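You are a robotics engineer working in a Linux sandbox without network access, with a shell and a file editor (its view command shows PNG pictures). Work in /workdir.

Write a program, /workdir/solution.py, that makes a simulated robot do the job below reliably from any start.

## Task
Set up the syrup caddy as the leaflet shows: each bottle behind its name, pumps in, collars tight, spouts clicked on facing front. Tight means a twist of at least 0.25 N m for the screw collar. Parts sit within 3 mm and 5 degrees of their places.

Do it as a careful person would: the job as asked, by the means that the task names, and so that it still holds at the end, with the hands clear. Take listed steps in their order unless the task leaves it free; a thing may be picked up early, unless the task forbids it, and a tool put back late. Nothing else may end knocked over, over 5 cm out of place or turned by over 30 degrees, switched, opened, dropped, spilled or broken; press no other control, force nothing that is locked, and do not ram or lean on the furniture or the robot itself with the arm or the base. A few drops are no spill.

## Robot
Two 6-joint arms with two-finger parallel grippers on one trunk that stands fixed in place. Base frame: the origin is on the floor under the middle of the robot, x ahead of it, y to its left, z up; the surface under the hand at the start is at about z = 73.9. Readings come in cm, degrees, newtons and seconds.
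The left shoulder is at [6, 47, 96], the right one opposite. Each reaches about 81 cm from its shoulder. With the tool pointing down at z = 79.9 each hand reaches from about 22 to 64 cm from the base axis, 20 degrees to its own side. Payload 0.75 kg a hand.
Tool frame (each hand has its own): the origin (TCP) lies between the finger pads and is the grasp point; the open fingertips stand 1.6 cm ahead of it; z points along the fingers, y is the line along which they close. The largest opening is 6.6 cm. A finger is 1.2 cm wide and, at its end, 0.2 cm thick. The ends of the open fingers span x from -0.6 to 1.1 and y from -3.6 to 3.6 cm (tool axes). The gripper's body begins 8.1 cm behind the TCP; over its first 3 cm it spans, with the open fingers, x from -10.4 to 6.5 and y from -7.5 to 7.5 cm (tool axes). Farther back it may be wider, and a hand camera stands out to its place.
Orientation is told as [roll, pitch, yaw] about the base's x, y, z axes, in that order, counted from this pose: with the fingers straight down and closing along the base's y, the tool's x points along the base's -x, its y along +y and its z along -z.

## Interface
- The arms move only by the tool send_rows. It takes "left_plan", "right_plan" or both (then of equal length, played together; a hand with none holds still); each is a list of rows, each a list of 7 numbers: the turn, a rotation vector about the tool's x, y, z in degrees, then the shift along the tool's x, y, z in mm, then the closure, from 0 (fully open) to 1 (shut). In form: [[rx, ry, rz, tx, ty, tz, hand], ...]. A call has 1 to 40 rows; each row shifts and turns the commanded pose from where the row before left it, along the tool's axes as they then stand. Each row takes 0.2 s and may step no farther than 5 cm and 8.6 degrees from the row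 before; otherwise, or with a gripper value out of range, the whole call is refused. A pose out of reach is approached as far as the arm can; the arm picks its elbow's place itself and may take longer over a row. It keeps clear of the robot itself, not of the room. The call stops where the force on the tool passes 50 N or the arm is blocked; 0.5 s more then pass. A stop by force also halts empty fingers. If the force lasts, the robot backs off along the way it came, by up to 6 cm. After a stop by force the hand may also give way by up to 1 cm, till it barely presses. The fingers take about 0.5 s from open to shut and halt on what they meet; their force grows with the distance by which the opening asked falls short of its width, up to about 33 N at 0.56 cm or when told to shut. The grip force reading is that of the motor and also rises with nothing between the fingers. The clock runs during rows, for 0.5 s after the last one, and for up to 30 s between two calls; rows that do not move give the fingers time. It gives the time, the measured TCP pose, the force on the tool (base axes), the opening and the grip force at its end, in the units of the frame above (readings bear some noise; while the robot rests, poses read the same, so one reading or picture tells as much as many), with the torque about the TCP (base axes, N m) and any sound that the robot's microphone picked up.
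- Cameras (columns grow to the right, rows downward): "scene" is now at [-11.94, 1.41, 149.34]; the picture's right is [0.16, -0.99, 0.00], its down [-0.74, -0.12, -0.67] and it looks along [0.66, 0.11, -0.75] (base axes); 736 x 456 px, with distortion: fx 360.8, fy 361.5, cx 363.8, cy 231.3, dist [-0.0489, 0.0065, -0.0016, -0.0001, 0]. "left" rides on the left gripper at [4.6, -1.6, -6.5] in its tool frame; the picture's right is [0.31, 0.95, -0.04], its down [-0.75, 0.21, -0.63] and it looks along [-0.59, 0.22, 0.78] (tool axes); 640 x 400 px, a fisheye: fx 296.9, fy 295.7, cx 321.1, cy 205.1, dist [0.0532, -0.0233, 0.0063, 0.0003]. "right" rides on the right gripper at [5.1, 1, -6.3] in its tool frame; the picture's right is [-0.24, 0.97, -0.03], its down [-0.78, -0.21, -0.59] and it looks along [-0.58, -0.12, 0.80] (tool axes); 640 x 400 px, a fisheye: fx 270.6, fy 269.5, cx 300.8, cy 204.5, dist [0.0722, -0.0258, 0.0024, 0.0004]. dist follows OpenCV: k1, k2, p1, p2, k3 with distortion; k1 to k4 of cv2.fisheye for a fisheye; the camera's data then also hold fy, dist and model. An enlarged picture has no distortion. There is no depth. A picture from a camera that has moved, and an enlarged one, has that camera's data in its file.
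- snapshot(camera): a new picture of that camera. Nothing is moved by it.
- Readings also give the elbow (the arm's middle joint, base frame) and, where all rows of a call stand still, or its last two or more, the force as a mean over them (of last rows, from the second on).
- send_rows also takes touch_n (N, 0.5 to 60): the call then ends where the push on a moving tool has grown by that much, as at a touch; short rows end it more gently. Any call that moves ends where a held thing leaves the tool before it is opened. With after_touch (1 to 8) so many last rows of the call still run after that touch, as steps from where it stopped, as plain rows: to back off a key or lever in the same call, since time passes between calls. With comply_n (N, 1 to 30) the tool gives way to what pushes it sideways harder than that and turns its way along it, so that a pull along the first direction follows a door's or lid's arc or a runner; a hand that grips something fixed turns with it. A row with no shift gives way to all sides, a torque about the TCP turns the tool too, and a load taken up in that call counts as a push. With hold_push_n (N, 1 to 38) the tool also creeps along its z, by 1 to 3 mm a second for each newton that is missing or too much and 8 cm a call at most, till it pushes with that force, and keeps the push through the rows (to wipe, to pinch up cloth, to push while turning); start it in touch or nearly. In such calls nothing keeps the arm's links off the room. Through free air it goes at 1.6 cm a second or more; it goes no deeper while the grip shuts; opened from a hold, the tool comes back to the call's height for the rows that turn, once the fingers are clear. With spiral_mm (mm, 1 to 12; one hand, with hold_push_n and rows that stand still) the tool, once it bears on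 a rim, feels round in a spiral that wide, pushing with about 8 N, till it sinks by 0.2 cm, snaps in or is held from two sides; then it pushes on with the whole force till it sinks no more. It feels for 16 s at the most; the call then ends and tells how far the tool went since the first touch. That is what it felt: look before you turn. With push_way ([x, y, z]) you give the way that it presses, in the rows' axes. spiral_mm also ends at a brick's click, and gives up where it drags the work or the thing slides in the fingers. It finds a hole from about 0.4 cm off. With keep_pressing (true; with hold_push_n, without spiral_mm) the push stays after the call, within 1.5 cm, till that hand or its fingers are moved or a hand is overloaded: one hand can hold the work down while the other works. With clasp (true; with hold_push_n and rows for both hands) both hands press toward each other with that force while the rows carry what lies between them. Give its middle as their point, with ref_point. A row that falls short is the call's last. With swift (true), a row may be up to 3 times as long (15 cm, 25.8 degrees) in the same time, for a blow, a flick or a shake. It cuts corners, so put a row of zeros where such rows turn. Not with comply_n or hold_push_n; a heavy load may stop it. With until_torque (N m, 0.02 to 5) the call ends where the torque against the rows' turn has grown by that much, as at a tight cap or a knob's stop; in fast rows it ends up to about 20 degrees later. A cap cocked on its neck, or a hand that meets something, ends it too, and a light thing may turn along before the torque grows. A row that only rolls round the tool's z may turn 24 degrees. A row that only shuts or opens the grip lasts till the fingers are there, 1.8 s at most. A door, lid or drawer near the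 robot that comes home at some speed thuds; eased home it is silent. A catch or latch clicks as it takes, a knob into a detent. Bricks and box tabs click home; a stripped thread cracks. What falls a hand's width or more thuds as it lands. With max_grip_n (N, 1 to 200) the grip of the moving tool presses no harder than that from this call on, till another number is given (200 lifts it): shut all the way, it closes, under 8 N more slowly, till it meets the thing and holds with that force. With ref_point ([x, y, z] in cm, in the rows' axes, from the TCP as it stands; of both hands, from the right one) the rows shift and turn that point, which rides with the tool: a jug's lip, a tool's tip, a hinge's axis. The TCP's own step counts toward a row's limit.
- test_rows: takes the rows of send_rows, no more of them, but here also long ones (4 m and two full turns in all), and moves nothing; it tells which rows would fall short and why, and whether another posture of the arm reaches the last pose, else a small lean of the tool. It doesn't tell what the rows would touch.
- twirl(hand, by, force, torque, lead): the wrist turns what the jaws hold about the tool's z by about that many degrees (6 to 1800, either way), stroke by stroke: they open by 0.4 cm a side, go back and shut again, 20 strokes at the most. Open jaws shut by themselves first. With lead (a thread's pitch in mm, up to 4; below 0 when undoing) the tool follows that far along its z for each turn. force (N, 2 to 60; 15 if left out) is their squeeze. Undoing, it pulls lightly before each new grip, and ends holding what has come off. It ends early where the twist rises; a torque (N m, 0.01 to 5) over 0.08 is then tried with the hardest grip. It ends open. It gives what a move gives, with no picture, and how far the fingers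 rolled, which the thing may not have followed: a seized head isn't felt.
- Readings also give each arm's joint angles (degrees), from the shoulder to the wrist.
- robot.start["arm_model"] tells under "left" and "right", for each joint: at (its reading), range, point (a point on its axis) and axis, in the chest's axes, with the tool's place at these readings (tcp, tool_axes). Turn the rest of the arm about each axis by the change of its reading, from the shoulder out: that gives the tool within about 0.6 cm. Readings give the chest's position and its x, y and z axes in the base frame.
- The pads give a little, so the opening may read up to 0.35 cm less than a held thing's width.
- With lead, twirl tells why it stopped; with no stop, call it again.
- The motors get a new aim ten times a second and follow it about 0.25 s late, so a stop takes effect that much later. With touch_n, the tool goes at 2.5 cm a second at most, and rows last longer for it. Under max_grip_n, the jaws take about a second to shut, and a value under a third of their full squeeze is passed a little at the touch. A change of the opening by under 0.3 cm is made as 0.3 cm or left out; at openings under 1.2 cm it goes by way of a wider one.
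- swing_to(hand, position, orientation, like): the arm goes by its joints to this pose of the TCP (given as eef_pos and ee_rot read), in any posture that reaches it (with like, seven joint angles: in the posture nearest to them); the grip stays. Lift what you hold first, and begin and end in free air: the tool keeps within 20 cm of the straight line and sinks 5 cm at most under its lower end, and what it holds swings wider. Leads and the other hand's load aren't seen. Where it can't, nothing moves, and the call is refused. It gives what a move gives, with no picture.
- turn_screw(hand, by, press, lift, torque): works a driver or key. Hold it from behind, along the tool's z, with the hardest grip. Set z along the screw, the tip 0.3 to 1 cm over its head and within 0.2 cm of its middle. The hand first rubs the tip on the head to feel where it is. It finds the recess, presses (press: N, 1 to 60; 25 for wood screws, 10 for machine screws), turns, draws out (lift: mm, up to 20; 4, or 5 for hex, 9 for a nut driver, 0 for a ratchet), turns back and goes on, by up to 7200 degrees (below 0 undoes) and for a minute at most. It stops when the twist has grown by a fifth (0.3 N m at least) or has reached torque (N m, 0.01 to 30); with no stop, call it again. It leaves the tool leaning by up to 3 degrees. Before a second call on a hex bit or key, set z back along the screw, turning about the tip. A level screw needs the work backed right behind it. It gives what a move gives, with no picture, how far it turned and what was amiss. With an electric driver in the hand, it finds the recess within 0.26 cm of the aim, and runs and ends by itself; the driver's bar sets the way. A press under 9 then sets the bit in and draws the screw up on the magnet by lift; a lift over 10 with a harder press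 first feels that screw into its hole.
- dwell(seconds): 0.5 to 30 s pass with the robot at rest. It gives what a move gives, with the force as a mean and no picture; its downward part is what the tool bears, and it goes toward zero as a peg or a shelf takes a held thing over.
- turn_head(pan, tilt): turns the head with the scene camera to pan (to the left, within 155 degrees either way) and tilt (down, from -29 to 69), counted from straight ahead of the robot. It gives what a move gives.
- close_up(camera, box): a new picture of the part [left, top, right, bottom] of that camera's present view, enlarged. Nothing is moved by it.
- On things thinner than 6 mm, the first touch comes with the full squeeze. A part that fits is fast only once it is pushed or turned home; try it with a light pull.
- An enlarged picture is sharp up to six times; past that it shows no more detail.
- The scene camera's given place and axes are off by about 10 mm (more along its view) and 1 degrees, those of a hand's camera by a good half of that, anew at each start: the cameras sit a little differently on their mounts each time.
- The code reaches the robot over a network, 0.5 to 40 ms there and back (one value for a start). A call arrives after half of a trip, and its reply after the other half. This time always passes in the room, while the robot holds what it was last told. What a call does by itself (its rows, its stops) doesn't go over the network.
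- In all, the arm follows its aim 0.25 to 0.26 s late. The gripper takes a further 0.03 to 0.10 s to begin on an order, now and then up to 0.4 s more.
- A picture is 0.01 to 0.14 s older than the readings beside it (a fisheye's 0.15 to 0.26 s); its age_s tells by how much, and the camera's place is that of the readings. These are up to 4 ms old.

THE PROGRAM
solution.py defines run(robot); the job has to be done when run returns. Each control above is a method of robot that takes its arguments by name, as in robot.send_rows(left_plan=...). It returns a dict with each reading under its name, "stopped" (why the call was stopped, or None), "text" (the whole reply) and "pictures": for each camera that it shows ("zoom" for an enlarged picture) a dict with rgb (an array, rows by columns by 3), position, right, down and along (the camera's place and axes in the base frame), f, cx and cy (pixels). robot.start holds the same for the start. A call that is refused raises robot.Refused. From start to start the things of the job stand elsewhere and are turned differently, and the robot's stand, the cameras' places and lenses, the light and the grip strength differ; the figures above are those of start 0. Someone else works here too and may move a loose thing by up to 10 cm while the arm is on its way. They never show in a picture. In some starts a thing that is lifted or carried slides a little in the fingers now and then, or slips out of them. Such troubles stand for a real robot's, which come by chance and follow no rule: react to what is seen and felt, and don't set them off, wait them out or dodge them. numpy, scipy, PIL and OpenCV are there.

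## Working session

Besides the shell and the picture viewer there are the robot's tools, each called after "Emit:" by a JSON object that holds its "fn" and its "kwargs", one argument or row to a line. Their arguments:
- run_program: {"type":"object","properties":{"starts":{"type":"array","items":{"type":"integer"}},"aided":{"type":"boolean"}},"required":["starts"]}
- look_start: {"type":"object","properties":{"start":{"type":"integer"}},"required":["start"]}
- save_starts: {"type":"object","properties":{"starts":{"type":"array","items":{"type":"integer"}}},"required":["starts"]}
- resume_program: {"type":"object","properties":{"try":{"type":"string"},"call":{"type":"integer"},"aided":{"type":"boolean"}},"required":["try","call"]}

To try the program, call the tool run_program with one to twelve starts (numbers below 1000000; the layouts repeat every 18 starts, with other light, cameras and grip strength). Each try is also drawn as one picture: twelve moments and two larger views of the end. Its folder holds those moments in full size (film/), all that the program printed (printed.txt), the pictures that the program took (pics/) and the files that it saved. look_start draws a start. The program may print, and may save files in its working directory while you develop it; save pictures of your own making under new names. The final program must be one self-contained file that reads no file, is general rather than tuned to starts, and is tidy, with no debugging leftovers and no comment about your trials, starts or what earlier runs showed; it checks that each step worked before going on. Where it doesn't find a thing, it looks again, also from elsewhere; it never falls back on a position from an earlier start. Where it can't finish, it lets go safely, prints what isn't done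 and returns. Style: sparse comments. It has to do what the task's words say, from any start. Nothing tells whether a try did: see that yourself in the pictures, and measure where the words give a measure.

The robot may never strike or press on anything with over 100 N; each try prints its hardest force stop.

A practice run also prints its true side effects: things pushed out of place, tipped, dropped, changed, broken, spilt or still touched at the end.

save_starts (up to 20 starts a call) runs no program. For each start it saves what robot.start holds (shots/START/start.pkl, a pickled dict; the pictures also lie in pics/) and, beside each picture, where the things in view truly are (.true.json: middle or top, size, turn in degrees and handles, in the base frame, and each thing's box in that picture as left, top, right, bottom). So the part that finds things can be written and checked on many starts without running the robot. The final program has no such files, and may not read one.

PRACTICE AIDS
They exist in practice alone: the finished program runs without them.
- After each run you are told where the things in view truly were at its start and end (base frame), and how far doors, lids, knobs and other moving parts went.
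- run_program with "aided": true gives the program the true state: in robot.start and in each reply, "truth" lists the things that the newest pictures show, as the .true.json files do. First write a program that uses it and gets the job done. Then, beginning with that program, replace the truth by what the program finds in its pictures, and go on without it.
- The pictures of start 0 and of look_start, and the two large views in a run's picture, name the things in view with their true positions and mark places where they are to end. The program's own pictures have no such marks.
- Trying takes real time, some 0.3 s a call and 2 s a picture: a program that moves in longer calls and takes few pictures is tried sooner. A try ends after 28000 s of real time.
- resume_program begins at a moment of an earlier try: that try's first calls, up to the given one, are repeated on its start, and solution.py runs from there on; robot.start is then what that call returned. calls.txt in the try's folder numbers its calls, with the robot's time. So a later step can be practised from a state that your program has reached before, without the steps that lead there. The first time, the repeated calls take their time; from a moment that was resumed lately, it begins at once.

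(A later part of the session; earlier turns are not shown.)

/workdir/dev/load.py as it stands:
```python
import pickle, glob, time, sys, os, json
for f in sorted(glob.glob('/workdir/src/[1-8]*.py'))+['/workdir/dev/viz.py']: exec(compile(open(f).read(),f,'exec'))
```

Emit:
{"fn": "run_program", "kwargs": {
  "starts": [0,1,4],
  "aided": true
}}

```text
start 0: the program ran to its end; ended at 1230 s after 586 calls; force stops 0; side effects: none; picture: runs/013_start0/film.png
truly, at the start (base frame, cm): syrup caddy middle [51.6, -4.4, 76.5], turned -90.0 degrees; melon syrup bottle middle [49.7, 23.1, 80.9], turned -85.0 degrees; syrup pump middle [60.3, -24.0, 82.4], turned 9.0 degrees; rose syrup bottle middle [52.0, 15.7, 80.9], turned 84.0 degrees; syrup pump middle [61.4, -30.4, 82.4], turned -93.0 degrees; palm sugar syrup bottle middle [49.8, 31.8, 80.9], turned 54.0 degrees; syrup pump middle [62.4, -36.7, 82.4], turned -59.0 degrees; screw collar middle [55.1, -26.0, 75.6], turned -57.0 degrees; pump spout middle [47.2, -27.7, 76.1], turned -94.0 degrees; screw collar middle [55.2, -32.9, 75.6], turned 162.0 degrees; pump spout middle [47.6, -31.8, 76.1], turned 105.0 degrees; screw collar middle [56.9, -38.8, 75.6], turned 49.0 degrees; pump spout middle [47.1, -39.8, 76.1], turned 30.0 degrees; pump stand middle [54.4, -31.5, 79.8], turned -80.0 degrees; bottle board middle [51.5, 23.9, 74.5], turned -78.0 degrees
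truly, at the end (base frame, cm): syrup caddy middle [32.2, -7.1, 76.5], turned -91.0 degrees; melon syrup bottle middle [32.4, 1.2, 81.1], turned -93.0 degrees; syrup pump middle [32.3, 1.2, 83.9], turned 36.0 degrees; rose syrup bottle middle [32.2, -7.2, 81.1], turned 89.0 degrees; syrup pump middle [32.1, -15.3, 83.9], turned -57.0 degrees; palm sugar syrup bottle middle [32.1, -15.4, 81.1], turned -1.0 degrees; syrup pump middle [32.2, -7.2, 83.9], turned -15.0 degrees; screw collar middle [32.4, 1.2, 86.9], turned -28.0 degrees; pump spout middle [30.5, -15.3, 91.3], turned -92.0 degrees; screw collar middle [32.2, -7.2, 86.9], turned -144.0 degrees; pump spout middle [30.7, 1.3, 91.3], turned -92.0 degrees; screw collar middle [32.1, -15.4, 86.9], turned 62.0 degrees; pump spout middle [30.6, -7.2, 91.3], turned -91.0 degrees; napkin middle [47.8, 49.6, 75.8], its own corners [[48.1, 47.8, 73.9], [52.5, 40.6, 74.9], [50.2, 38.9, 73.9], [36.7, 57.6, 73.9]], 31% lying open

start 1: the program ran to its end; ended at 948 s after 529 calls; force stops 0; side effects: none; picture: runs/013_start1/film.png
truly, at the start (base frame, cm): syrup caddy middle [54.5, -9.9, 76.3], turned -71.0 degrees; rose syrup bottle middle [56.9, 11.7, 80.5], turned 0.0 degrees; syrup pump middle [64.2, -32.3, 82.0], turned -114.0 degrees; melon syrup bottle middle [58.3, 26.5, 80.5], turned -180.0 degrees; syrup pump middle [63.0, -38.4, 82.0], turned -97.0 degrees; palm sugar syrup bottle middle [55.1, 19.8, 80.5], turned 93.0 degrees; syrup pump middle [61.8, -44.5, 82.0], turned 50.0 degrees; screw collar middle [59.2, -31.1, 75.4], turned -67.0 degrees; pump spout middle [50.9, -30.5, 75.9], turned 68.0 degrees; screw collar middle [59.0, -35.9, 75.4], turned -9.0 degrees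; pump spout middle [48.2, -36.2, 75.9], turned 153.0 degrees; screw collar middle [55.4, -41.9, 75.4], turned 169.0 degrees; pump spout middle [49.0, -41.9, 75.9], turned 88.0 degrees; pump stand middle [56.3, -37.1, 79.5], turned -101.0 degrees; bottle board middle [56.4, 19.6, 74.3], turned -98.0 degrees
truly, at the end (base frame, cm): syrup caddy middle [32.0, -6.8, 76.3], turned -90.0 degrees; rose syrup bottle middle [32.1, 1.4, 80.7], turned 0.0 degrees; syrup pump middle [32.1, 1.4, 83.5], turned -74.0 degrees; melon syrup bottle middle [32.0, -6.8, 80.7], turned 179.0 degrees; syrup pump middle [63.0, -38.4, 82.0], turned -97.0 degrees; palm sugar syrup bottle middle [32.1, -14.9, 80.7], turned 90.0 degrees; syrup pump middle [61.8, -44.5, 82.0], turned 50.0 degrees; screw collar middle [59.2, -31.1, 75.4], turned -67.0 degrees; pump spout middle [50.9, -30.5, 75.9], turned 68.0 degrees; screw collar middle [59.1, -35.9, 75.4], turned -9.0 degrees; pump spout middle [48.2, -36.1, 75.9], turned 153.0 degrees; screw collar middle [55.5, -41.9, 75.4], turned 169.0 degrees; pump spout middle [49.0, -41.9, 75.9], turned 88.0 degrees; napkin middle [50.2, 45.1, 75.6], its own corners [[50.4, 43.2, 73.7], [54.6, 36.0, 74.8], [52.2, 34.3, 73.7], [39.4, 53.4, 73.7]], 31% lying open

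start 4: the program ran to its end; ended at 1544 s after 808 calls; force stops 0; side effects: none; picture: runs/013_start4/film.png
truly, at the start (base frame, cm): syrup caddy middle [49.5, -3.0, 75.6], turned -100.0 degrees; palm sugar syrup bottle middle [52.3, 23.7, 79.8], turned 30.0 degrees; syrup pump middle [55.8, -24.3, 81.4], turned 95.0 degrees; melon syrup bottle middle [50.4, 31.1, 79.8], turned 92.0 degrees; syrup pump middle [57.7, -30.2, 81.4], turned -4.0 degrees; rose syrup bottle middle [55.1, 16.7, 79.8], turned 22.0 degrees; syrup pump middle [59.7, -36.1, 81.4], turned -102.0 degrees; screw collar middle [50.7, -25.1, 74.8], turned 158.0 degrees; pump spout middle [43.9, -27.7, 75.2], turned 116.0 degrees; screw collar middle [53.2, -31.5, 74.8], turned -129.0 degrees; pump spout middle [45.9, -33.3, 75.2], turned 154.0 degrees; screw collar middle [54.6, -40.0, 74.8], turned 21.0 degrees; pump spout middle [47.3, -40.3, 75.2], turned 70.0 degrees; pump stand middle [51.2, -32.4, 78.9], turned -72.0 degrees; bottle board middle [52.9, 23.9, 73.6], turned -80.0 degrees
truly, at the end (base frame, cm): syrup caddy middle [33.6, -8.0, 75.6], turned -96.0 degrees; palm sugar syrup bottle middle [34.4, 0.0, 80.1], turned -7.0 degrees; syrup pump middle [34.3, 0.1, 82.8], turned 143.0 degrees; melon syrup bottle middle [33.6, -8.0, 80.1], turned 85.0 degrees; syrup pump middle [33.6, -8.0, 82.8], turned 30.0 degrees; rose syrup bottle middle [32.8, -16.0, 80.1], turned -4.0 degrees; syrup pump middle [32.8, -16.0, 82.8], turned -67.0 degrees; screw collar middle [34.4, 0.0, 85.8], turned -57.0 degrees; pump spout middle [44.0, -27.7, 75.2], turned 116.0 degrees; screw collar middle [33.6, -8.0, 85.7], turned 19.0 degrees; pump spout middle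 [46.0, -33.3, 75.2], turned 154.0 degrees; screw collar middle [32.8, -16.0, 85.8], turned 136.0 degrees; pump spout middle [47.4, -40.3, 75.2], turned 70.0 degrees; napkin middle [49.0, 49.6, 75.0], its own corners [[49.2, 47.7, 73.1], [53.1, 40.3, 74.1], [50.7, 38.8, 73.1], [38.5, 58.2, 73.1]], 31% lying open; pump stand middle [51.3, -32.4, 78.9], turned -72.0 degrees
```

```bash
cd /workdir; for s in 0 1 4; do echo == $s; grep -E "PRINT|VERDICT|END|Trace|Error|REFUSED" runs/013_start$s/log.txt | cut -c1-420; done
```

```text
== 0
586 VERDICT [32.2 -7.1 73.9] yaw -1.0 lean 0.0 bottle palm(0.0 0.0 z0.94 y0 t0) rose(0.0 -0.1 z0.94 y0 t0) melo(0.1 -0.0 z0.94 y-2 t0) | p pump (0.0 0.1 z12.53 y-0 t0) (0.0 -0.1 z12.53 y-0 t0) (-0.0 -0.0 z12.53 y-0 t0) | collar (0.0 0.0 z11.35 y-0 t0) (0.0 -0.1 z11.35 y0 t0) (0.1 -0.0 z11.35 y-0 t0) | spout (0.0 0.1 z15.01 y-1 t0) (0.0 -0.1 z15.01 y0 t0) (-0.0 0.0 z15.01 y-1 t0)
586 END real 1508.58 cpu 143.55
== 1
304 PRINT add_part: no pump is to be seen
336 PRINT add_part: no pump is to be seen
368 PRINT add_part: no pump is to be seen
400 PRINT add_part: no pump is to be seen
432 PRINT add_part: no pump is to be seen
464 PRINT add_part: no pump is to be seen
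496 PRINT add_part: no pump is to be seen
528 PRINT add_part: no pump is to be seen
529 VERDICT [32. -6.8 73.7] yaw 0.0 lean 0.0 bottle palm(0.1 0.0 z0.96 y0 t0) melo(0.0 0.0 z0.96 y-1 t0) rose(0.1 0.1 z0.96 y0 t0) | p pump (29.8 2.9 z11.15 y-0 t0) (31.0 0.8 z11.15 y0 t0) (0.1 0.1 z12.60 y0 t0) | collar (23.5 -2.7 z0.77 y-0 t0) (27.1 3.3 z0.77 y-0 t0) (27.2 0.0 z0.77 y0 t0) | spout (15.4 -2.6 z0.77 y178 t0) (15.5 1.8 z0.77 y-117 t0) (17.5 1.2 z0.77 y158 t0)
529 Traceback (most recent call last): File "solution.py", line 1376, in persist return action(*args) File "solution.py", line 1907, in g try: r=f(self,*a,**k) ~^^^^^^^^^^^^^ File "solution.py", line 1717, in add_part raise Trouble(f"no {shape.name} is to be seen") <run_path>.Trouble: no pump is to be seen During handling of the above exception, another exception occurred: Traceback (most recent call last): File "sol
529 END real 1106.81 cpu 275.91
== 4
142 PRINT add_part: the left arm was stopped: stopped in row 26 (left hand): the arm was blocked; the commanded pose is now the measured one
178 PRINT add_part: the left arm was stopped: stopped in row 26 (left hand): the arm was blocked; the commanded pose is now the measured one
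214 PRINT add_part: the left arm was stopped: stopped in row 27 (left hand): the arm was blocked; the commanded pose is now the measured one
475 PRINT add_part: the collar does not go on
539 PRINT add_part: the collar does not go on
596 PRINT add_part: the collar does not go on
649 PRINT tighten: the collar is not yet tight
663 PRINT tighten: the collar is not yet tight
712 PRINT tighten: the collar is not yet tight
725 PRINT tighten: the collar is not yet tight
777 PRINT tighten: the collar is not yet tight
790 PRINT tighten: the collar is not yet tight
804 PRINT tighten: the collar is not yet tight
808 VERDICT [33.6 -8. 73. ] yaw -6.0 lean 0.0 bottle rose(0.0 0.1 z1.06 y2 t0) melo(0.0 0.0 z1.06 y1 t0) palm(-0.0 -0.1 z1.06 y-1 t0) | p pump (0.0 0.1 z12.60 y-0 t0) (0.0 0.0 z12.60 y-0 t0) (-0.2 0.0 z12.60 y-0 t0) | collar (0.0 0.1 z11.47 y-0 t0) (0.0 0.0 z11.47 y-0 t0) (-0.0 -0.1 z11.47 y-0 t0) | spout (15.6 2.1 z0.87 y166 t0) (14.4 -1.0 z0.87 y-110 t0) (11.1 -3.1 z0.87 y-148 t0)
808 Traceback (most recent call last): File "solution.py", line 1376, in persist return action(*args) File "solution.py", line 1907, in g try: r=f(self,*a,**k) ~^^^^^^^^^^^^^ File "solution.py", line 1774, in tighten raise Trouble("the collar is not yet tight") <run_path>.Trouble: the collar is not yet tight During handling of the above exception, another exception occurred: Traceback (most recent call last): File "s
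808 END real 1842.73 cpu 91.97
```

View /workdir/runs/013_start0/film.png

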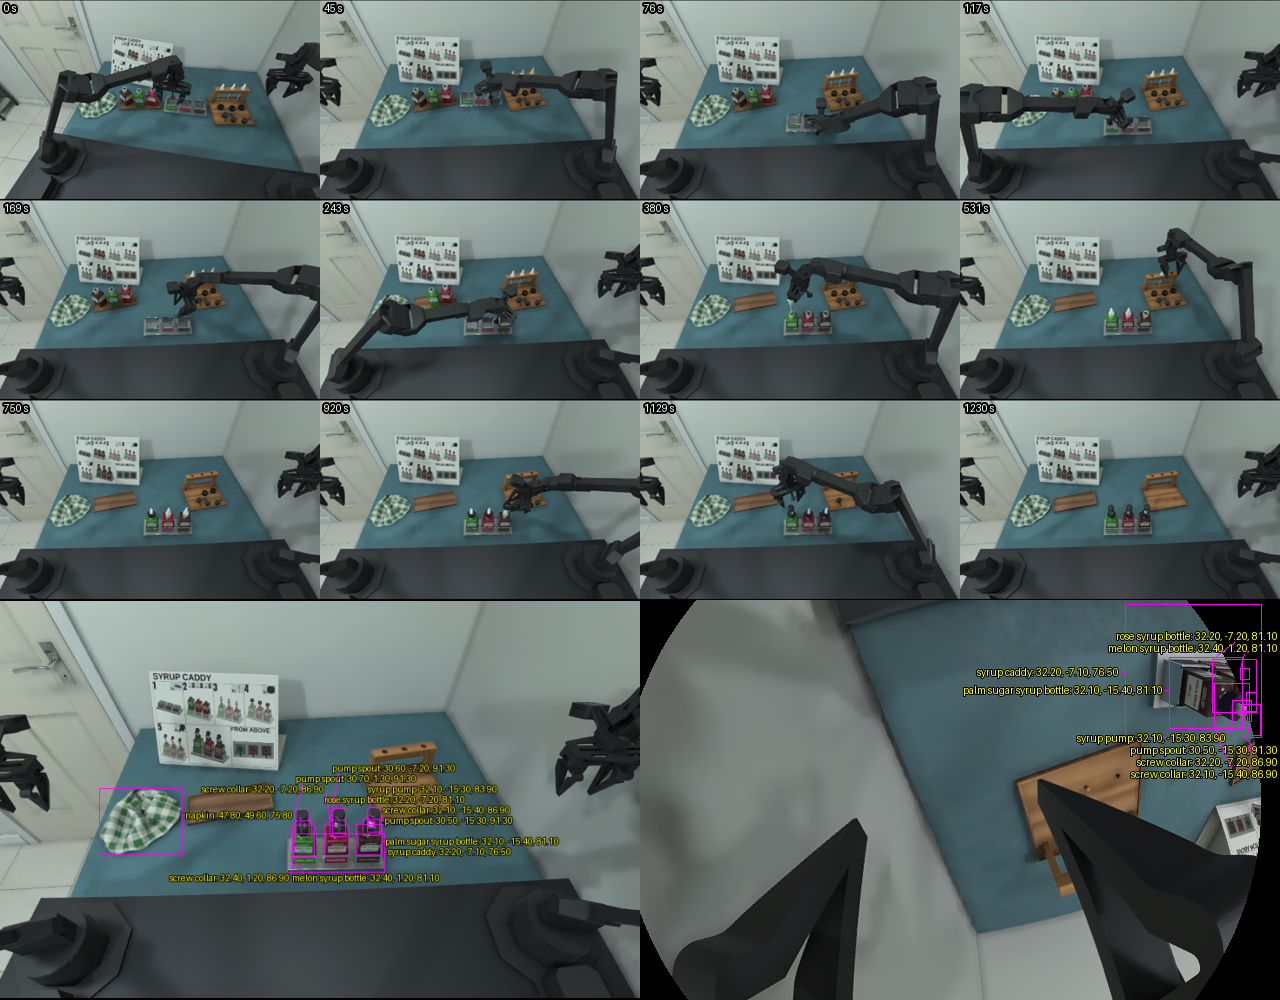

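```bash
cd /workdir && awk '$1>=95 && $1<=330' runs/013_start0/log.txt | grep -v CHECKP | cut -c1-210 | head -150
```

```text
96 see sight_caddy caddy 1 [96] sc 0.75 seen 0.72 x [0.03 -0.11 0.01] [-0.1 -0.1 -0.2] [32.13 -6.95 73.88] yaw -1.7 lean 0.2 | true [32.2 -7.2 73.9] yaw -1 tilt 0 0.1s
96 calibrate 1.06 73.86 [32.1 -6.82 73.86] yaw -1.5 lean 0.0 0.7s
99 see sight_caddy caddy 1 [99] sc 0.63 seen 0.77 x [-0.01 -0.08 0. ] [0.2 -0.4 0.1] [32.11 -6.89 73.86] yaw -1.4 lean 0.5 | true [32.2 -7.2 73.9] yaw -1 tilt 0 0.1s
99 calibrate 1.06 73.82 [32.1 -6.83 73.82] yaw -1.5 lean 0.0 0.8s
103 see caddy_shift caddy 1 [103] sc 0.78 seen 1.00 x [0.01 0. 0. ] [0. 0. 0.] [32.11 -6.83 73.82] yaw -1.5 lean 0.0 | true [32.2 -7.2 73.9] yaw -1 tilt 0 0.1s
103 refresh 0 lost [] 0.0s
105 confirm stand True [54.33 -31.16 73.83] yaw 9.5 lean 0.1 105 0.1s
105 scan stand 1 of 1 rests 1 pic 104 0.5s
107 confirm bottle True [49.8 32.23 74.43] yaw 54.6 lean 0.5 | true [49.8 31.8 74.7] yaw 54 tilt 0 107 0.1s
108 confirm bottle True [51.99 16.02 74.49] yaw 83.3 lean 0.2 | true [52. 15.7 74.7] yaw 84 tilt 0 108 0.1s
109 confirm bottle True [49.84 23.55 74.35] yaw 5.0 lean 0.2 | true [49.7 23.1 74.7] yaw -85 tilt 0 109 0.1s
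109 scan bottle 3 of 3 rests 1 pic 106 3.7s
111 confirm pump True [60.38 -23.78 85.72] yaw -0.0 lean 0.7 | true [60.3 -24. 85.86] yaw 9 tilt 0 111 0.1s
111 scan pump 1 of 3 rests 1 pic 110 0.6s
111 scan pump 0 of 2 rests 1 pic 110 1.3s
112 scan pump 0 of 2 rests 1 pic 112 0.7s
112 scan pump 0 of 2 rests 1 pic 112 2.1s
113 scan pump 0 of 2 rests 1 pic 113 1.8s
113 scan pump 0 of 2 rests 1 pic 113 6.0s
115 confirm collar True [54.98 -32.49 74.78] yaw -0.0 lean 0.3 | true [55.2 -32.9 74.7] yaw 162 tilt 0 115 0.6s
116 confirm collar True [54.85 -25.56 74.81] yaw -0.0 lean 0.2 | true [55.1 -26. 74.7] yaw -57 tilt 0 116 0.6s
117 confirm collar True [56.67 -38.34 74.81] yaw -0.0 lean 0.1 | true [56.9 -38.8 74.7] yaw 49 tilt 0 117 0.6s
117 scan collar 3 of 3 rests 1 pic 114 2.3s
119 confirm spout True [45.96 -31.91 74.52] yaw 15.2 lean 1.3 | true [46.05 -32.22 74.7 ] yaw 15 tilt 0 119 0.6s
120 confirm spout True [46.24 -38.09 74.53] yaw -59.3 lean 1.1 | true [46.3 -38.41 74.7 ] yaw -60 tilt 0 120 0.8s
121 confirm spout True [48.63 -27.45 74.54] yaw 175.7 lean 1.8 | true [48.8 -27.81 74.7 ] yaw 176 tilt 0 121 0.9s
121 scan spout 3 of 3 rests 1 pic 118 4.7s
122 syrup_colour [34.43 24.69 17.06] 0.0s
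123 syrup_colour [82.74 24.2 35.41] 0.0s
124 syrup_colour [27.28 74.43 33.78] 0.0s
125 name_colours [44.91 28.56 27.31] [99.44 21.88 44.84] [41.29 104.55 29.92] 0.0s
125 ADD_PART bottle 1 t 182.8
126 see caddy_shift caddy 1 [126] sc 0.78 seen 1.00 x [0.01 0. 0. ] [0. 0. 0.] [32.11 -6.83 73.82] yaw -1.5 lean 0.0 | true [32.2 -7.2 73.9] yaw -1 tilt 0 0.1s
127 refresh 3 lost [] 0.1s
128 refresh 3 lost [] 0.1s
129 syrup_colour [34.98 25.05 16.67] 0.0s
129 choose 0.89 left slant 35.0 pick 34.36 place 35.0 [31.88 -15.14 74.73] yaw -1.5 lean 0.0 0.5s
129 TAKE
134 see take bottle 1 [130, 134] sc 0.53 seen 0.91 x [-0.6 -0.33 0.62] [0.4 -0.8 -0.2] [49.34 31.98 75.05] yaw 54.4 lean 0.4 | true [49.8 31.8 74.7] yaw 54 tilt 0 0.2s
134 see take bottle 1 [134] sc 0.61 seen 0.81 x [0.53 -0.06 -0.59] [-0.5 -0. -0.3] [49.88 31.81 74.46] yaw 54.1 lean 0.2 | true [49.8 31.8 74.7] yaw 54 tilt 0 0.0s
136 settle [-0.02 -0. 0.13] 0.0s
137 jaws 0 2.61 0.0s
140 see see_held bottle 1 [139, 140] sc 0.30 seen 0.83 x [0.18 0.08 -0.39] [-1.4 -0.6 1.2] [49.76 32.26 77.76] yaw 53.6 lean 2.1 | true [50. 31.9 77.7] yaw 54 tilt 1 0.2s
140 see see_held bottle 1 [139, 140] sc 0.29 seen 0.81 x [-0.1 0.09 0.15] [0.4 3.9 2.6] [49.41 32.1 77.5 ] yaw 51.4 lean 3.7 | true [50. 31.9 77.7] yaw 54 tilt 1 0.3s
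140 PUT_ON 0
140 route 25 [[50, 32, 92], [44, 28, 94], [40, 20, 94], [38, 11, 94], [36, 1, 94], [34, -8, 94], [32, -15, 93]] 0.6s
143 see see_held bottle 1 [142, 143] sc 0.37 seen 0.73 x [-0.04 -0.05 0.11] [0.3 0.4 -0.7] [31.8 -15.57 81.41] yaw -1.3 lean 1.0 | true [32. -15.8 81.1] yaw -1 tilt 2 0.3s
143 see see_held bottle 1 [142, 143] sc 0.37 seen 0.73 x [-0.05 -0.06 0.12] [0.6 0.2 -0.4] [31.81 -15.61 81.41] yaw -1.8 lean 1.1 | true [32. -15.8 81.1] yaw -1 tilt 2 0.4s
143 see put_on caddy 1 [142, 143] sc 0.72 seen 0.34 x [-0.01 -0. 0.01] [0. 0. 0.] [32.09 -6.83 73.83] yaw -1.5 lean 0.0 | true [32.2 -7.2 73.9] yaw -1 tilt 0 0.0s
145 settle [-0.02 -0.05 0.03] 0.0s
149 lower True [0.14 -0.23 0.46] [-2. 2.1 6.4] 0.0s
151 jaws 5.0 5.0 0.0s
153 see seated bottle 1 [153] sc 0.58 seen 0.80 x [-0.05 -0.13 0.05] [0.2 0.2 0.3] [31.78 -15.24 74.79] yaw 178.8 lean 0.3 | true [32. -15.6 74.9] yaw -1 tilt 0 0.2s
153 ADD_PART bottle 2 t 244.7
157 see caddy_shift caddy 2 [157] sc 0.77 seen 0.91 x [0.03 0.02 0. ] [0. 0. 0.1] [32.12 -6.81 73.83] yaw -1.4 lean 0.0 | true [32.2 -7.2 73.9] yaw -1 tilt 0 0.1s
158 refresh 2 lost [] 0.1s
159 refresh 2 lost [] 0.1s
160 syrup_colour [27.15 74.44 33.52] 0.0s
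160 choose 0.99 left slant 25.0 pick 24.79 place 25.0 [32.3 1.47 74.74] yaw -1.5 lean 0.0 0.0s
160 TAKE
165 see take bottle 1 [161, 165] sc 0.57 seen 0.98 x [-0.43 -0.18 0.45] [-0.3 -0.4 -0.8] [49.47 23.3 74.79] yaw 4.5 lean 0.4 | true [49.7 23.1 74.7] yaw -85 tilt 0 0.2s
165 see take bottle 1 [165] sc 0.67 seen 0.96 x [0.28 -0.12 -0.28] [0.1 -0.1 1.6] [49.78 23.2 74.51] yaw 6.0 lean 0.3 | true [49.7 23.1 74.7] yaw -85 tilt 0 0.0s
167 settle [0.04 -0.01 0.17] 0.0s
168 jaws 0 2.6 0.0s
171 see see_held bottle 1 [170, 171] sc 0.44 seen 0.69 x [0.15 0.05 -0.2 ] [-0.1 0.5 1.1] [49.91 23.36 77.75] yaw 5.1 lean 0.6 | true [50. 23.1 77.7] yaw -85 tilt 0 0.2s
171 see see_held bottle 1 [170, 171] sc 0.45 seen 0.69 x [0.16 0.05 -0.2 ] [-0.1 0.4 1.1] [49.92 23.36 77.75] yaw 5.1 lean 0.6 | true [50. 23.1 77.7] yaw -85 tilt 0 0.3s
171 PUT_ON 2
171 route 16 [[48, 22, 90], [42, 17, 91], [42, 8, 92], [39, 1, 94]] 0.1s
174 see see_held bottle 1 [173, 174] sc 0.51 seen 0.66 x [-0.14 -0.01 0.19] [-0. 0.6 -0.7] [32.47 1.17 80.92] yaw -1.1 lean 0.5 | true [32.6 0.9 80.9] yaw -91 tilt 1 0.2s
174 see put_on caddy 1 [173, 174] sc 0.61 seen 0.56 x [0.06 -0. -0.09] [0. 0. 0.1] [32.15 -6.84 73.75] yaw -1.4 lean 0.0 | true [32.2 -7.2 73.9] yaw -1 tilt 0 0.1s
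176 settle [0.08 0.02 0.08] 0.0s
180 lower True [0.21 -0.37 0.26] [-2.5 3.6 8.1] 0.0s
182 jaws 5.0 5.0 0.0s
184 see seated bottle 1 [184] sc 0.62 seen 0.82 x [0.03 -0.1 0.09] [0.2 0.2 0.6] [32.35 1.41 74.75] yaw 179.2 lean 0.3 | true [32.4 1.1 74.9] yaw -91 tilt 0 0.1s
184 ADD_PART bottle 3 t 288.1
188 see caddy_shift caddy 3 [188] sc 0.74 seen 0.88 x [0.01 0.03 0. ] [0. 0. 0.1] [32.16 -6.81 73.75] yaw -1.3 lean 0.0 | true [32.2 -7.2 73.9] yaw -1 tilt 0 0.1s
189 refresh 1 lost [] 0.1s
190 refresh 1 lost [] 0.1s
191 syrup_colour [86.95 25.26 39.15] 0.0s
191 choose 0.99 left slant 25.0 pick 24.97 place 25.0 [32.15 -6.84 74.65] yaw 88.6 lean 0.0 0.0s
191 TAKE
196 see take bottle 1 [192, 196] sc 0.56 seen 0.99 x [-0.37 -0.09 0.37] [-0.5 -0.3 -1.3] [51.62 15.67 74.86] yaw 85.5 lean 0.5 | true [51.9 15.5 74.7] yaw 87 tilt 0 0.3s
196 see take bottle 1 [196] sc 0.66 seen 0.97 x [0.32 -0.19 -0.3 ] [0.1 0.1 1.6] [51.92 15.51 74.56] yaw 87.1 lean 0.4 | true [51.9 15.5 74.7] yaw 87 tilt 0 0.0s
198 settle [0.06 -0.02 0.12] 0.0s
199 jaws 0 2.6 0.0s
202 see see_held bottle 1 [201, 202] sc 0.37 seen 0.72 x [0.06 0.05 -0.04] [-0.6 1.7 1.2] [52.13 15.94 77.69] yaw 86.4 lean 1.5 | true [52.1 15.5 77.7] yaw 87 tilt 0 0.2s
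202 see see_held bottle 1 [201, 202] sc 0.37 seen 0.72 x [0.06 0.06 -0.05] [-0.6 1.7 1.2] [52.13 15.94 77.69] yaw 86.4 lean 1.5 | true [52.1 15.5 77.7] yaw 87 tilt 0 0.3s
202 PUT_ON 1
202 route 15 [[51, 14, 91], [47, 5, 92], [43, -3, 93], [37, -7, 93]] 0.0s
205 see see_held bottle 1 [204, 205] sc 0.57 seen 0.72 x [-0.05 -0.01 0.07] [0.4 -0.7 -0.9] [32.32 -7.24 80.77] yaw 88.8 lean 1.3 | true [32.4 -7.3 80.7] yaw 89 tilt 2 0.2s
205 see put_on caddy 1 [204, 205] sc 0.71 seen 0.45 x [-0.06 0. 0.08] [0. 0. -0.1] [32.09 -6.83 73.82] yaw -1.5 lean 0.0 | true [32.2 -7.2 73.9] yaw -1 tilt 0 0.1s
207 settle [0.05 -0.02 -0.02] 0.0s
211 lower True [0.12 -0.39 0.2 ] [-0.4 0.1 2.2] 0.0s
213 jaws 5.0 5.0 0.0s
215 see seated bottle 1 [215] sc 0.63 seen 0.86 x [-0.03 -0.13 0.06] [-0. 0.1 0.4] [32.04 -6.96 74.79] yaw 178.8 lean 0.1 | true [32.1 -7.2 74.9] yaw 89 tilt 0 0.2s
215 ADD_PART pump 1 t 330.5
219 see caddy_shift caddy 4 [219] sc 0.75 seen 0.86 x [0.02 0.04 0. ] [0. 0. 0.2] [32.11 -6.79 73.82] yaw -1.3 lean 0.0 | true [32.2 -7.2 73.9] yaw -1 tilt 0 0.1s
220 refresh 1 lost [] 0.1s
221 see seated pump 1 [221] sc 0.27 seen 0.64 x [-0.01 0.02 -0. ] [-0. -0.3 -0. ] [31.82 -15.25 87.26] yaw 178.4 lean 0.3 | true [60.3 -24. 85.86] yaw 9 tilt 0 0.1s
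222 see seated pump 1 [222] sc 0.27 seen 0.64 x [-0.02 0.03 -0.08] [-0. -0.2 -0. ] [32.05 -6.93 87.19] yaw 178.4 lean 0.2 | true [60.3 -24. 85.86] yaw 9 tilt 0 0.1s
223 see seated pump 1 [223] sc 0.27 seen 0.65 x [-0.03 0.02 -0.13] [0.1 -0.4 0. ] [32.36 1.39 87.14] yaw 178.5 lean 0.4 | true [60.3 -24. 85.86] yaw 9 tilt 0 0.1s
225 refresh 8 lost [] 0.3s
226 scan pump 0 of 2 rests 1 pic 226 0.6s
226 scan pump 0 of 2 rests 1 pic 226 1.7s
227 scan pump 0 of 2 rests 1 pic 227 0.8s
227 scan pump 0 of 2 rests 1 pic 227 2.2s
228 scan pump 0 of 2 rests 1 pic 228 2.0s
228 scan pump 0 of 2 rests 1 pic 228 7.0s
228 choose 1.0 right slant 25.0 pick 24.82 place 25.0 [32.38 1.37 87.27] yaw 38.5 lean 0.0 0.2s
228 TAKE
232 see take pump 1 [232] sc 0.65 seen 0.81 x [-0.11 0.03 0.1 ] [0.1 -0.4 -0. ] [60.26 -23.73 85.81] yaw -0.0 lean 0.2 | true [60.3 -24. 85.86] yaw 9 tilt 0 0.1s
234 settle [0.09 0. 0.13] 0.0s
235 jaws 0 1.32 0.0s
238 see see_held pump 1 [237, 238] sc 0.58 seen 0.74 x [-0. 0.01 0.06] [-0. -0.3 0. ] [60.25 -23.61 97.64] yaw -0.0 lean 0.7 | true [60.3 -23.9 97.76] yaw 9 tilt 0 0.2s
238 PUT_ON 2
238 route 17 [[59, -22, 100], [53, -14, 101], [47, -7, 102], [41, 1, 102], [32, 1, 102]] 0.0s
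241 see see_held pump 1 [240, 241] sc 0.48 seen 0.59 x [-0.22 -0.02 0.03] [0. 0.7 -0.1] [32.47 1.73 99.63] yaw 38.6 lean 0.6 | true [32.6 1.4 99.56] yaw 48 tilt 0 0.2s
241 see see_held pump 1 [240, 241] sc 0.48 seen 0.59 x [-0.22 -0.02 0.03] [0. 0.8 -0. ] [32.47 1.73 99.62] yaw 38.6 lean 0.6 | true [32.6 1.4 99.56] yaw 48 tilt 0 0.3s
241 see put_on bottle 1 [240, 241] sc 0.65 seen 0.76 x [-0.1 0.03 0.04] [0. 0. 0.] [32.25 1.43 74.79] yaw 179.2 lean 0.3 | true [32.4 1.1 74.9] yaw -91 tilt 0 0.0s
243 settle [-0.02 0.05 -0.1 ] 0.0s
252 lower True [0.08 0.17 0.14] [-0.8 -1. 6.9] 0.1s
254 jaws 3.7 3.72 0.0s
256 see seated pump 1 [256] sc 0.59 seen 0.62 x [0.07 0.03 0.24] [-0.9 0.7 0. ] [32.34 1.41 87.51] yaw 178.5 lean 1.1 | true [32.5 1.2 87.26] yaw 49 tilt 0 0.1s
256 ADD_PART pump 2 t 397.5
260 see caddy_shift caddy 4 [260] sc 0.69 seen 0.79 x [0.03 0.04 0. ] [0. 0. 0.1] [32.12 -6.79 73.82] yaw -1.5 lean 0.0 | true [32.2 -7.2 73.9] yaw -1 tilt 0 0.1s
260 refresh 0 lost [] 0.0s
261 see seated pump 1 [261] sc 0.28 seen 0.64 x [-0.01 0.03 0. ] [-0.1 -0.3 -0. ] [31.82 -15.25 87.27] yaw 178.4 lean 0.3 | true [32.5 1.2 87.26] yaw 49 tilt 0 0.1s
262 see seated pump 1 [262] sc 0.26 seen 0.64 x [-0.02 0.03 -0.08] [-0. -0.2 -0. ] [32.05 -6.93 87.19] yaw 178.4 lean 0.2 | true [32.5 1.2 87.26] yaw 49 tilt 0 0.1s
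263 refresh 7 lost [] 0.2s
264 scan pump 0 of 2 rests 1 pic 264 0.6s
264 scan pump 0 of 2 rests 1 pic 264 1.8s
265 scan pump 0 of 2 rests 1 pic 265 0.9s
265 scan pump 0 of 2 rests 1 pic 265 2.6s
266 scan pump 0 of 2 rests 1 pic 266 2.3s
266 scan pump 0 of 2 rests 1 pic 266 7.5s
266 SEARCH_BY_HAND
269 scan pump 0 of 1 rests 2 pic 269 3.2s
272 scan pump 0 of 1 rests 2 pic 272 3.4s
276 confirm pump True [62.66 -36.44 85.72] yaw -0.0 lean 0.5 | true [62.4 -36.7 85.86] yaw -59 tilt 0 276 0.1s
276 scan pump 1 of 1 rests 2 pic 275 1.4s
278 choose 1.0 right slant 25.0 pick 24.52 place 25.0 [32.06 -6.96 87.27] yaw 38.5 lean 0.0 0.1s
278 TAKE
282 see take pump 1 [282] sc 0.64 seen 0.80 x [-0.22 0.16 0.09] [0.1 -0.5 -0. ] [62.46 -36.28 85.81] yaw -0.0 lean 0.1 | true [62.4 -36.7 85.86] yaw -59 tilt 0 0.1s
284 settle [0.1 -0.06 0.01] 0.0s
285 jaws 0 1.32 0.0s
288 see see_held pump 1 [287, 288] sc 0.52 seen 0.76 x [0.13 -0.06 -0.06] [-0.1 0.1 0.1] [62.38 -36.34 97.66] yaw 0.1 lean 0.2 | true [62.5 -36.7 97.66] yaw -59 tilt 0 0.2s
288 PUT_ON 1
288 route 19 [[61, -34, 100], [55, -27, 101], [50, -19, 101], [44, -11, 102], [37, -7, 102]] 0.0s
291 see see_held pump 1 [290, 291] sc 0.50 seen 0.59 x [-0.13 0.01 0.21] [0.2 -0.1 -0.3] [32.39 -6.7 99.62] yaw 38.4 lean 0.7 | true [32.5 -7. 99.66] yaw -21 tilt 1 0.2s
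291 see put_on bottle 1 [290, 291] sc 0.68 seen 0.77 x [0.01 0.09 0.02] [0. 0. 0.2] [32.05 -6.87 74.81] yaw 179.0 lean 0.1 | true [32.1 -7.2 74.9] yaw 89 tilt 0 0.0s
```

```bash
cd /workdir && cat dev/ov.py; python dev/ov.py 013_start0 2 1 110r 139 140 142
```

```text
# usage: ov.py RUN ncols scale n1 n2 ...   draws the fitted outlines on a run's pictures
exec(open('/workdir/dev/load.py').read())
def load_view(run,n):
    calls=[int(l.split()[0]) for l in open(f'/workdir/runs/{run}/calls.txt') if 'snapshot' in l or 'close_up' in l]
    fs=sorted([f for f in glob.glob(f'/workdir/runs/{run}/pics/*.png') if not f.split('/')[-1].startswith('000')],key=lambda f:int(f.split('/')[-1].split('_')[0]))
    f=dict(zip(calls[::-1],fs[::-1]))[n]; pic=json.load(open(f[:-3]+'json')); pic['rgb']=cv2.imread(f)[...,::-1]; return View(pic)
def shape_named(n): return [v for v in globals().values() if isinstance(v,Shape) and type(v).__name__==n][0]
if __name__=='__main__':
    run=sys.argv[1]; K=pickle.load(open(f'/workdir/runs/{run}/fits.pkl','rb')); ims=[]; k=float(sys.argv[3])
    if os.path.exists('/workdir/pics/a.png'): os.remove('/workdir/pics/a.png')
    for a in sys.argv[4:]:
        n=int(a.rstrip('r')); v=load_view(run,n); im=cv2.resize(v.rgb[...,::-1].astype(np.uint8),None,fx=k,fy=k,interpolation=cv2.INTER_AREA)
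        for m,S in K:
            if m!=n or a.endswith('r'): continue
            for o in outlines([(v,shape_named(a),M,w) for a,M,w in S],5):
                off,good=o.match(np.zeros(len(o.uv)),1.0)
                for (x,y),g in zip(o.uv,good): cv2.circle(im,(int(((x+.5)*k-.5)*16),int(((y+.5)*k-.5)*16)),18,(0,255,255) if g>.2 else (255,0,255),-1,cv2.LINE_AA,4)
        cv2.putText(im,str(n),(3,14),0,.5,(0,0,0),3); cv2.putText(im,str(n),(3,14),0,.5,(0,255,255)); ims.append(im)
    grid(ims,int(sys.argv[2]),'/workdir/pics/a.png')
```

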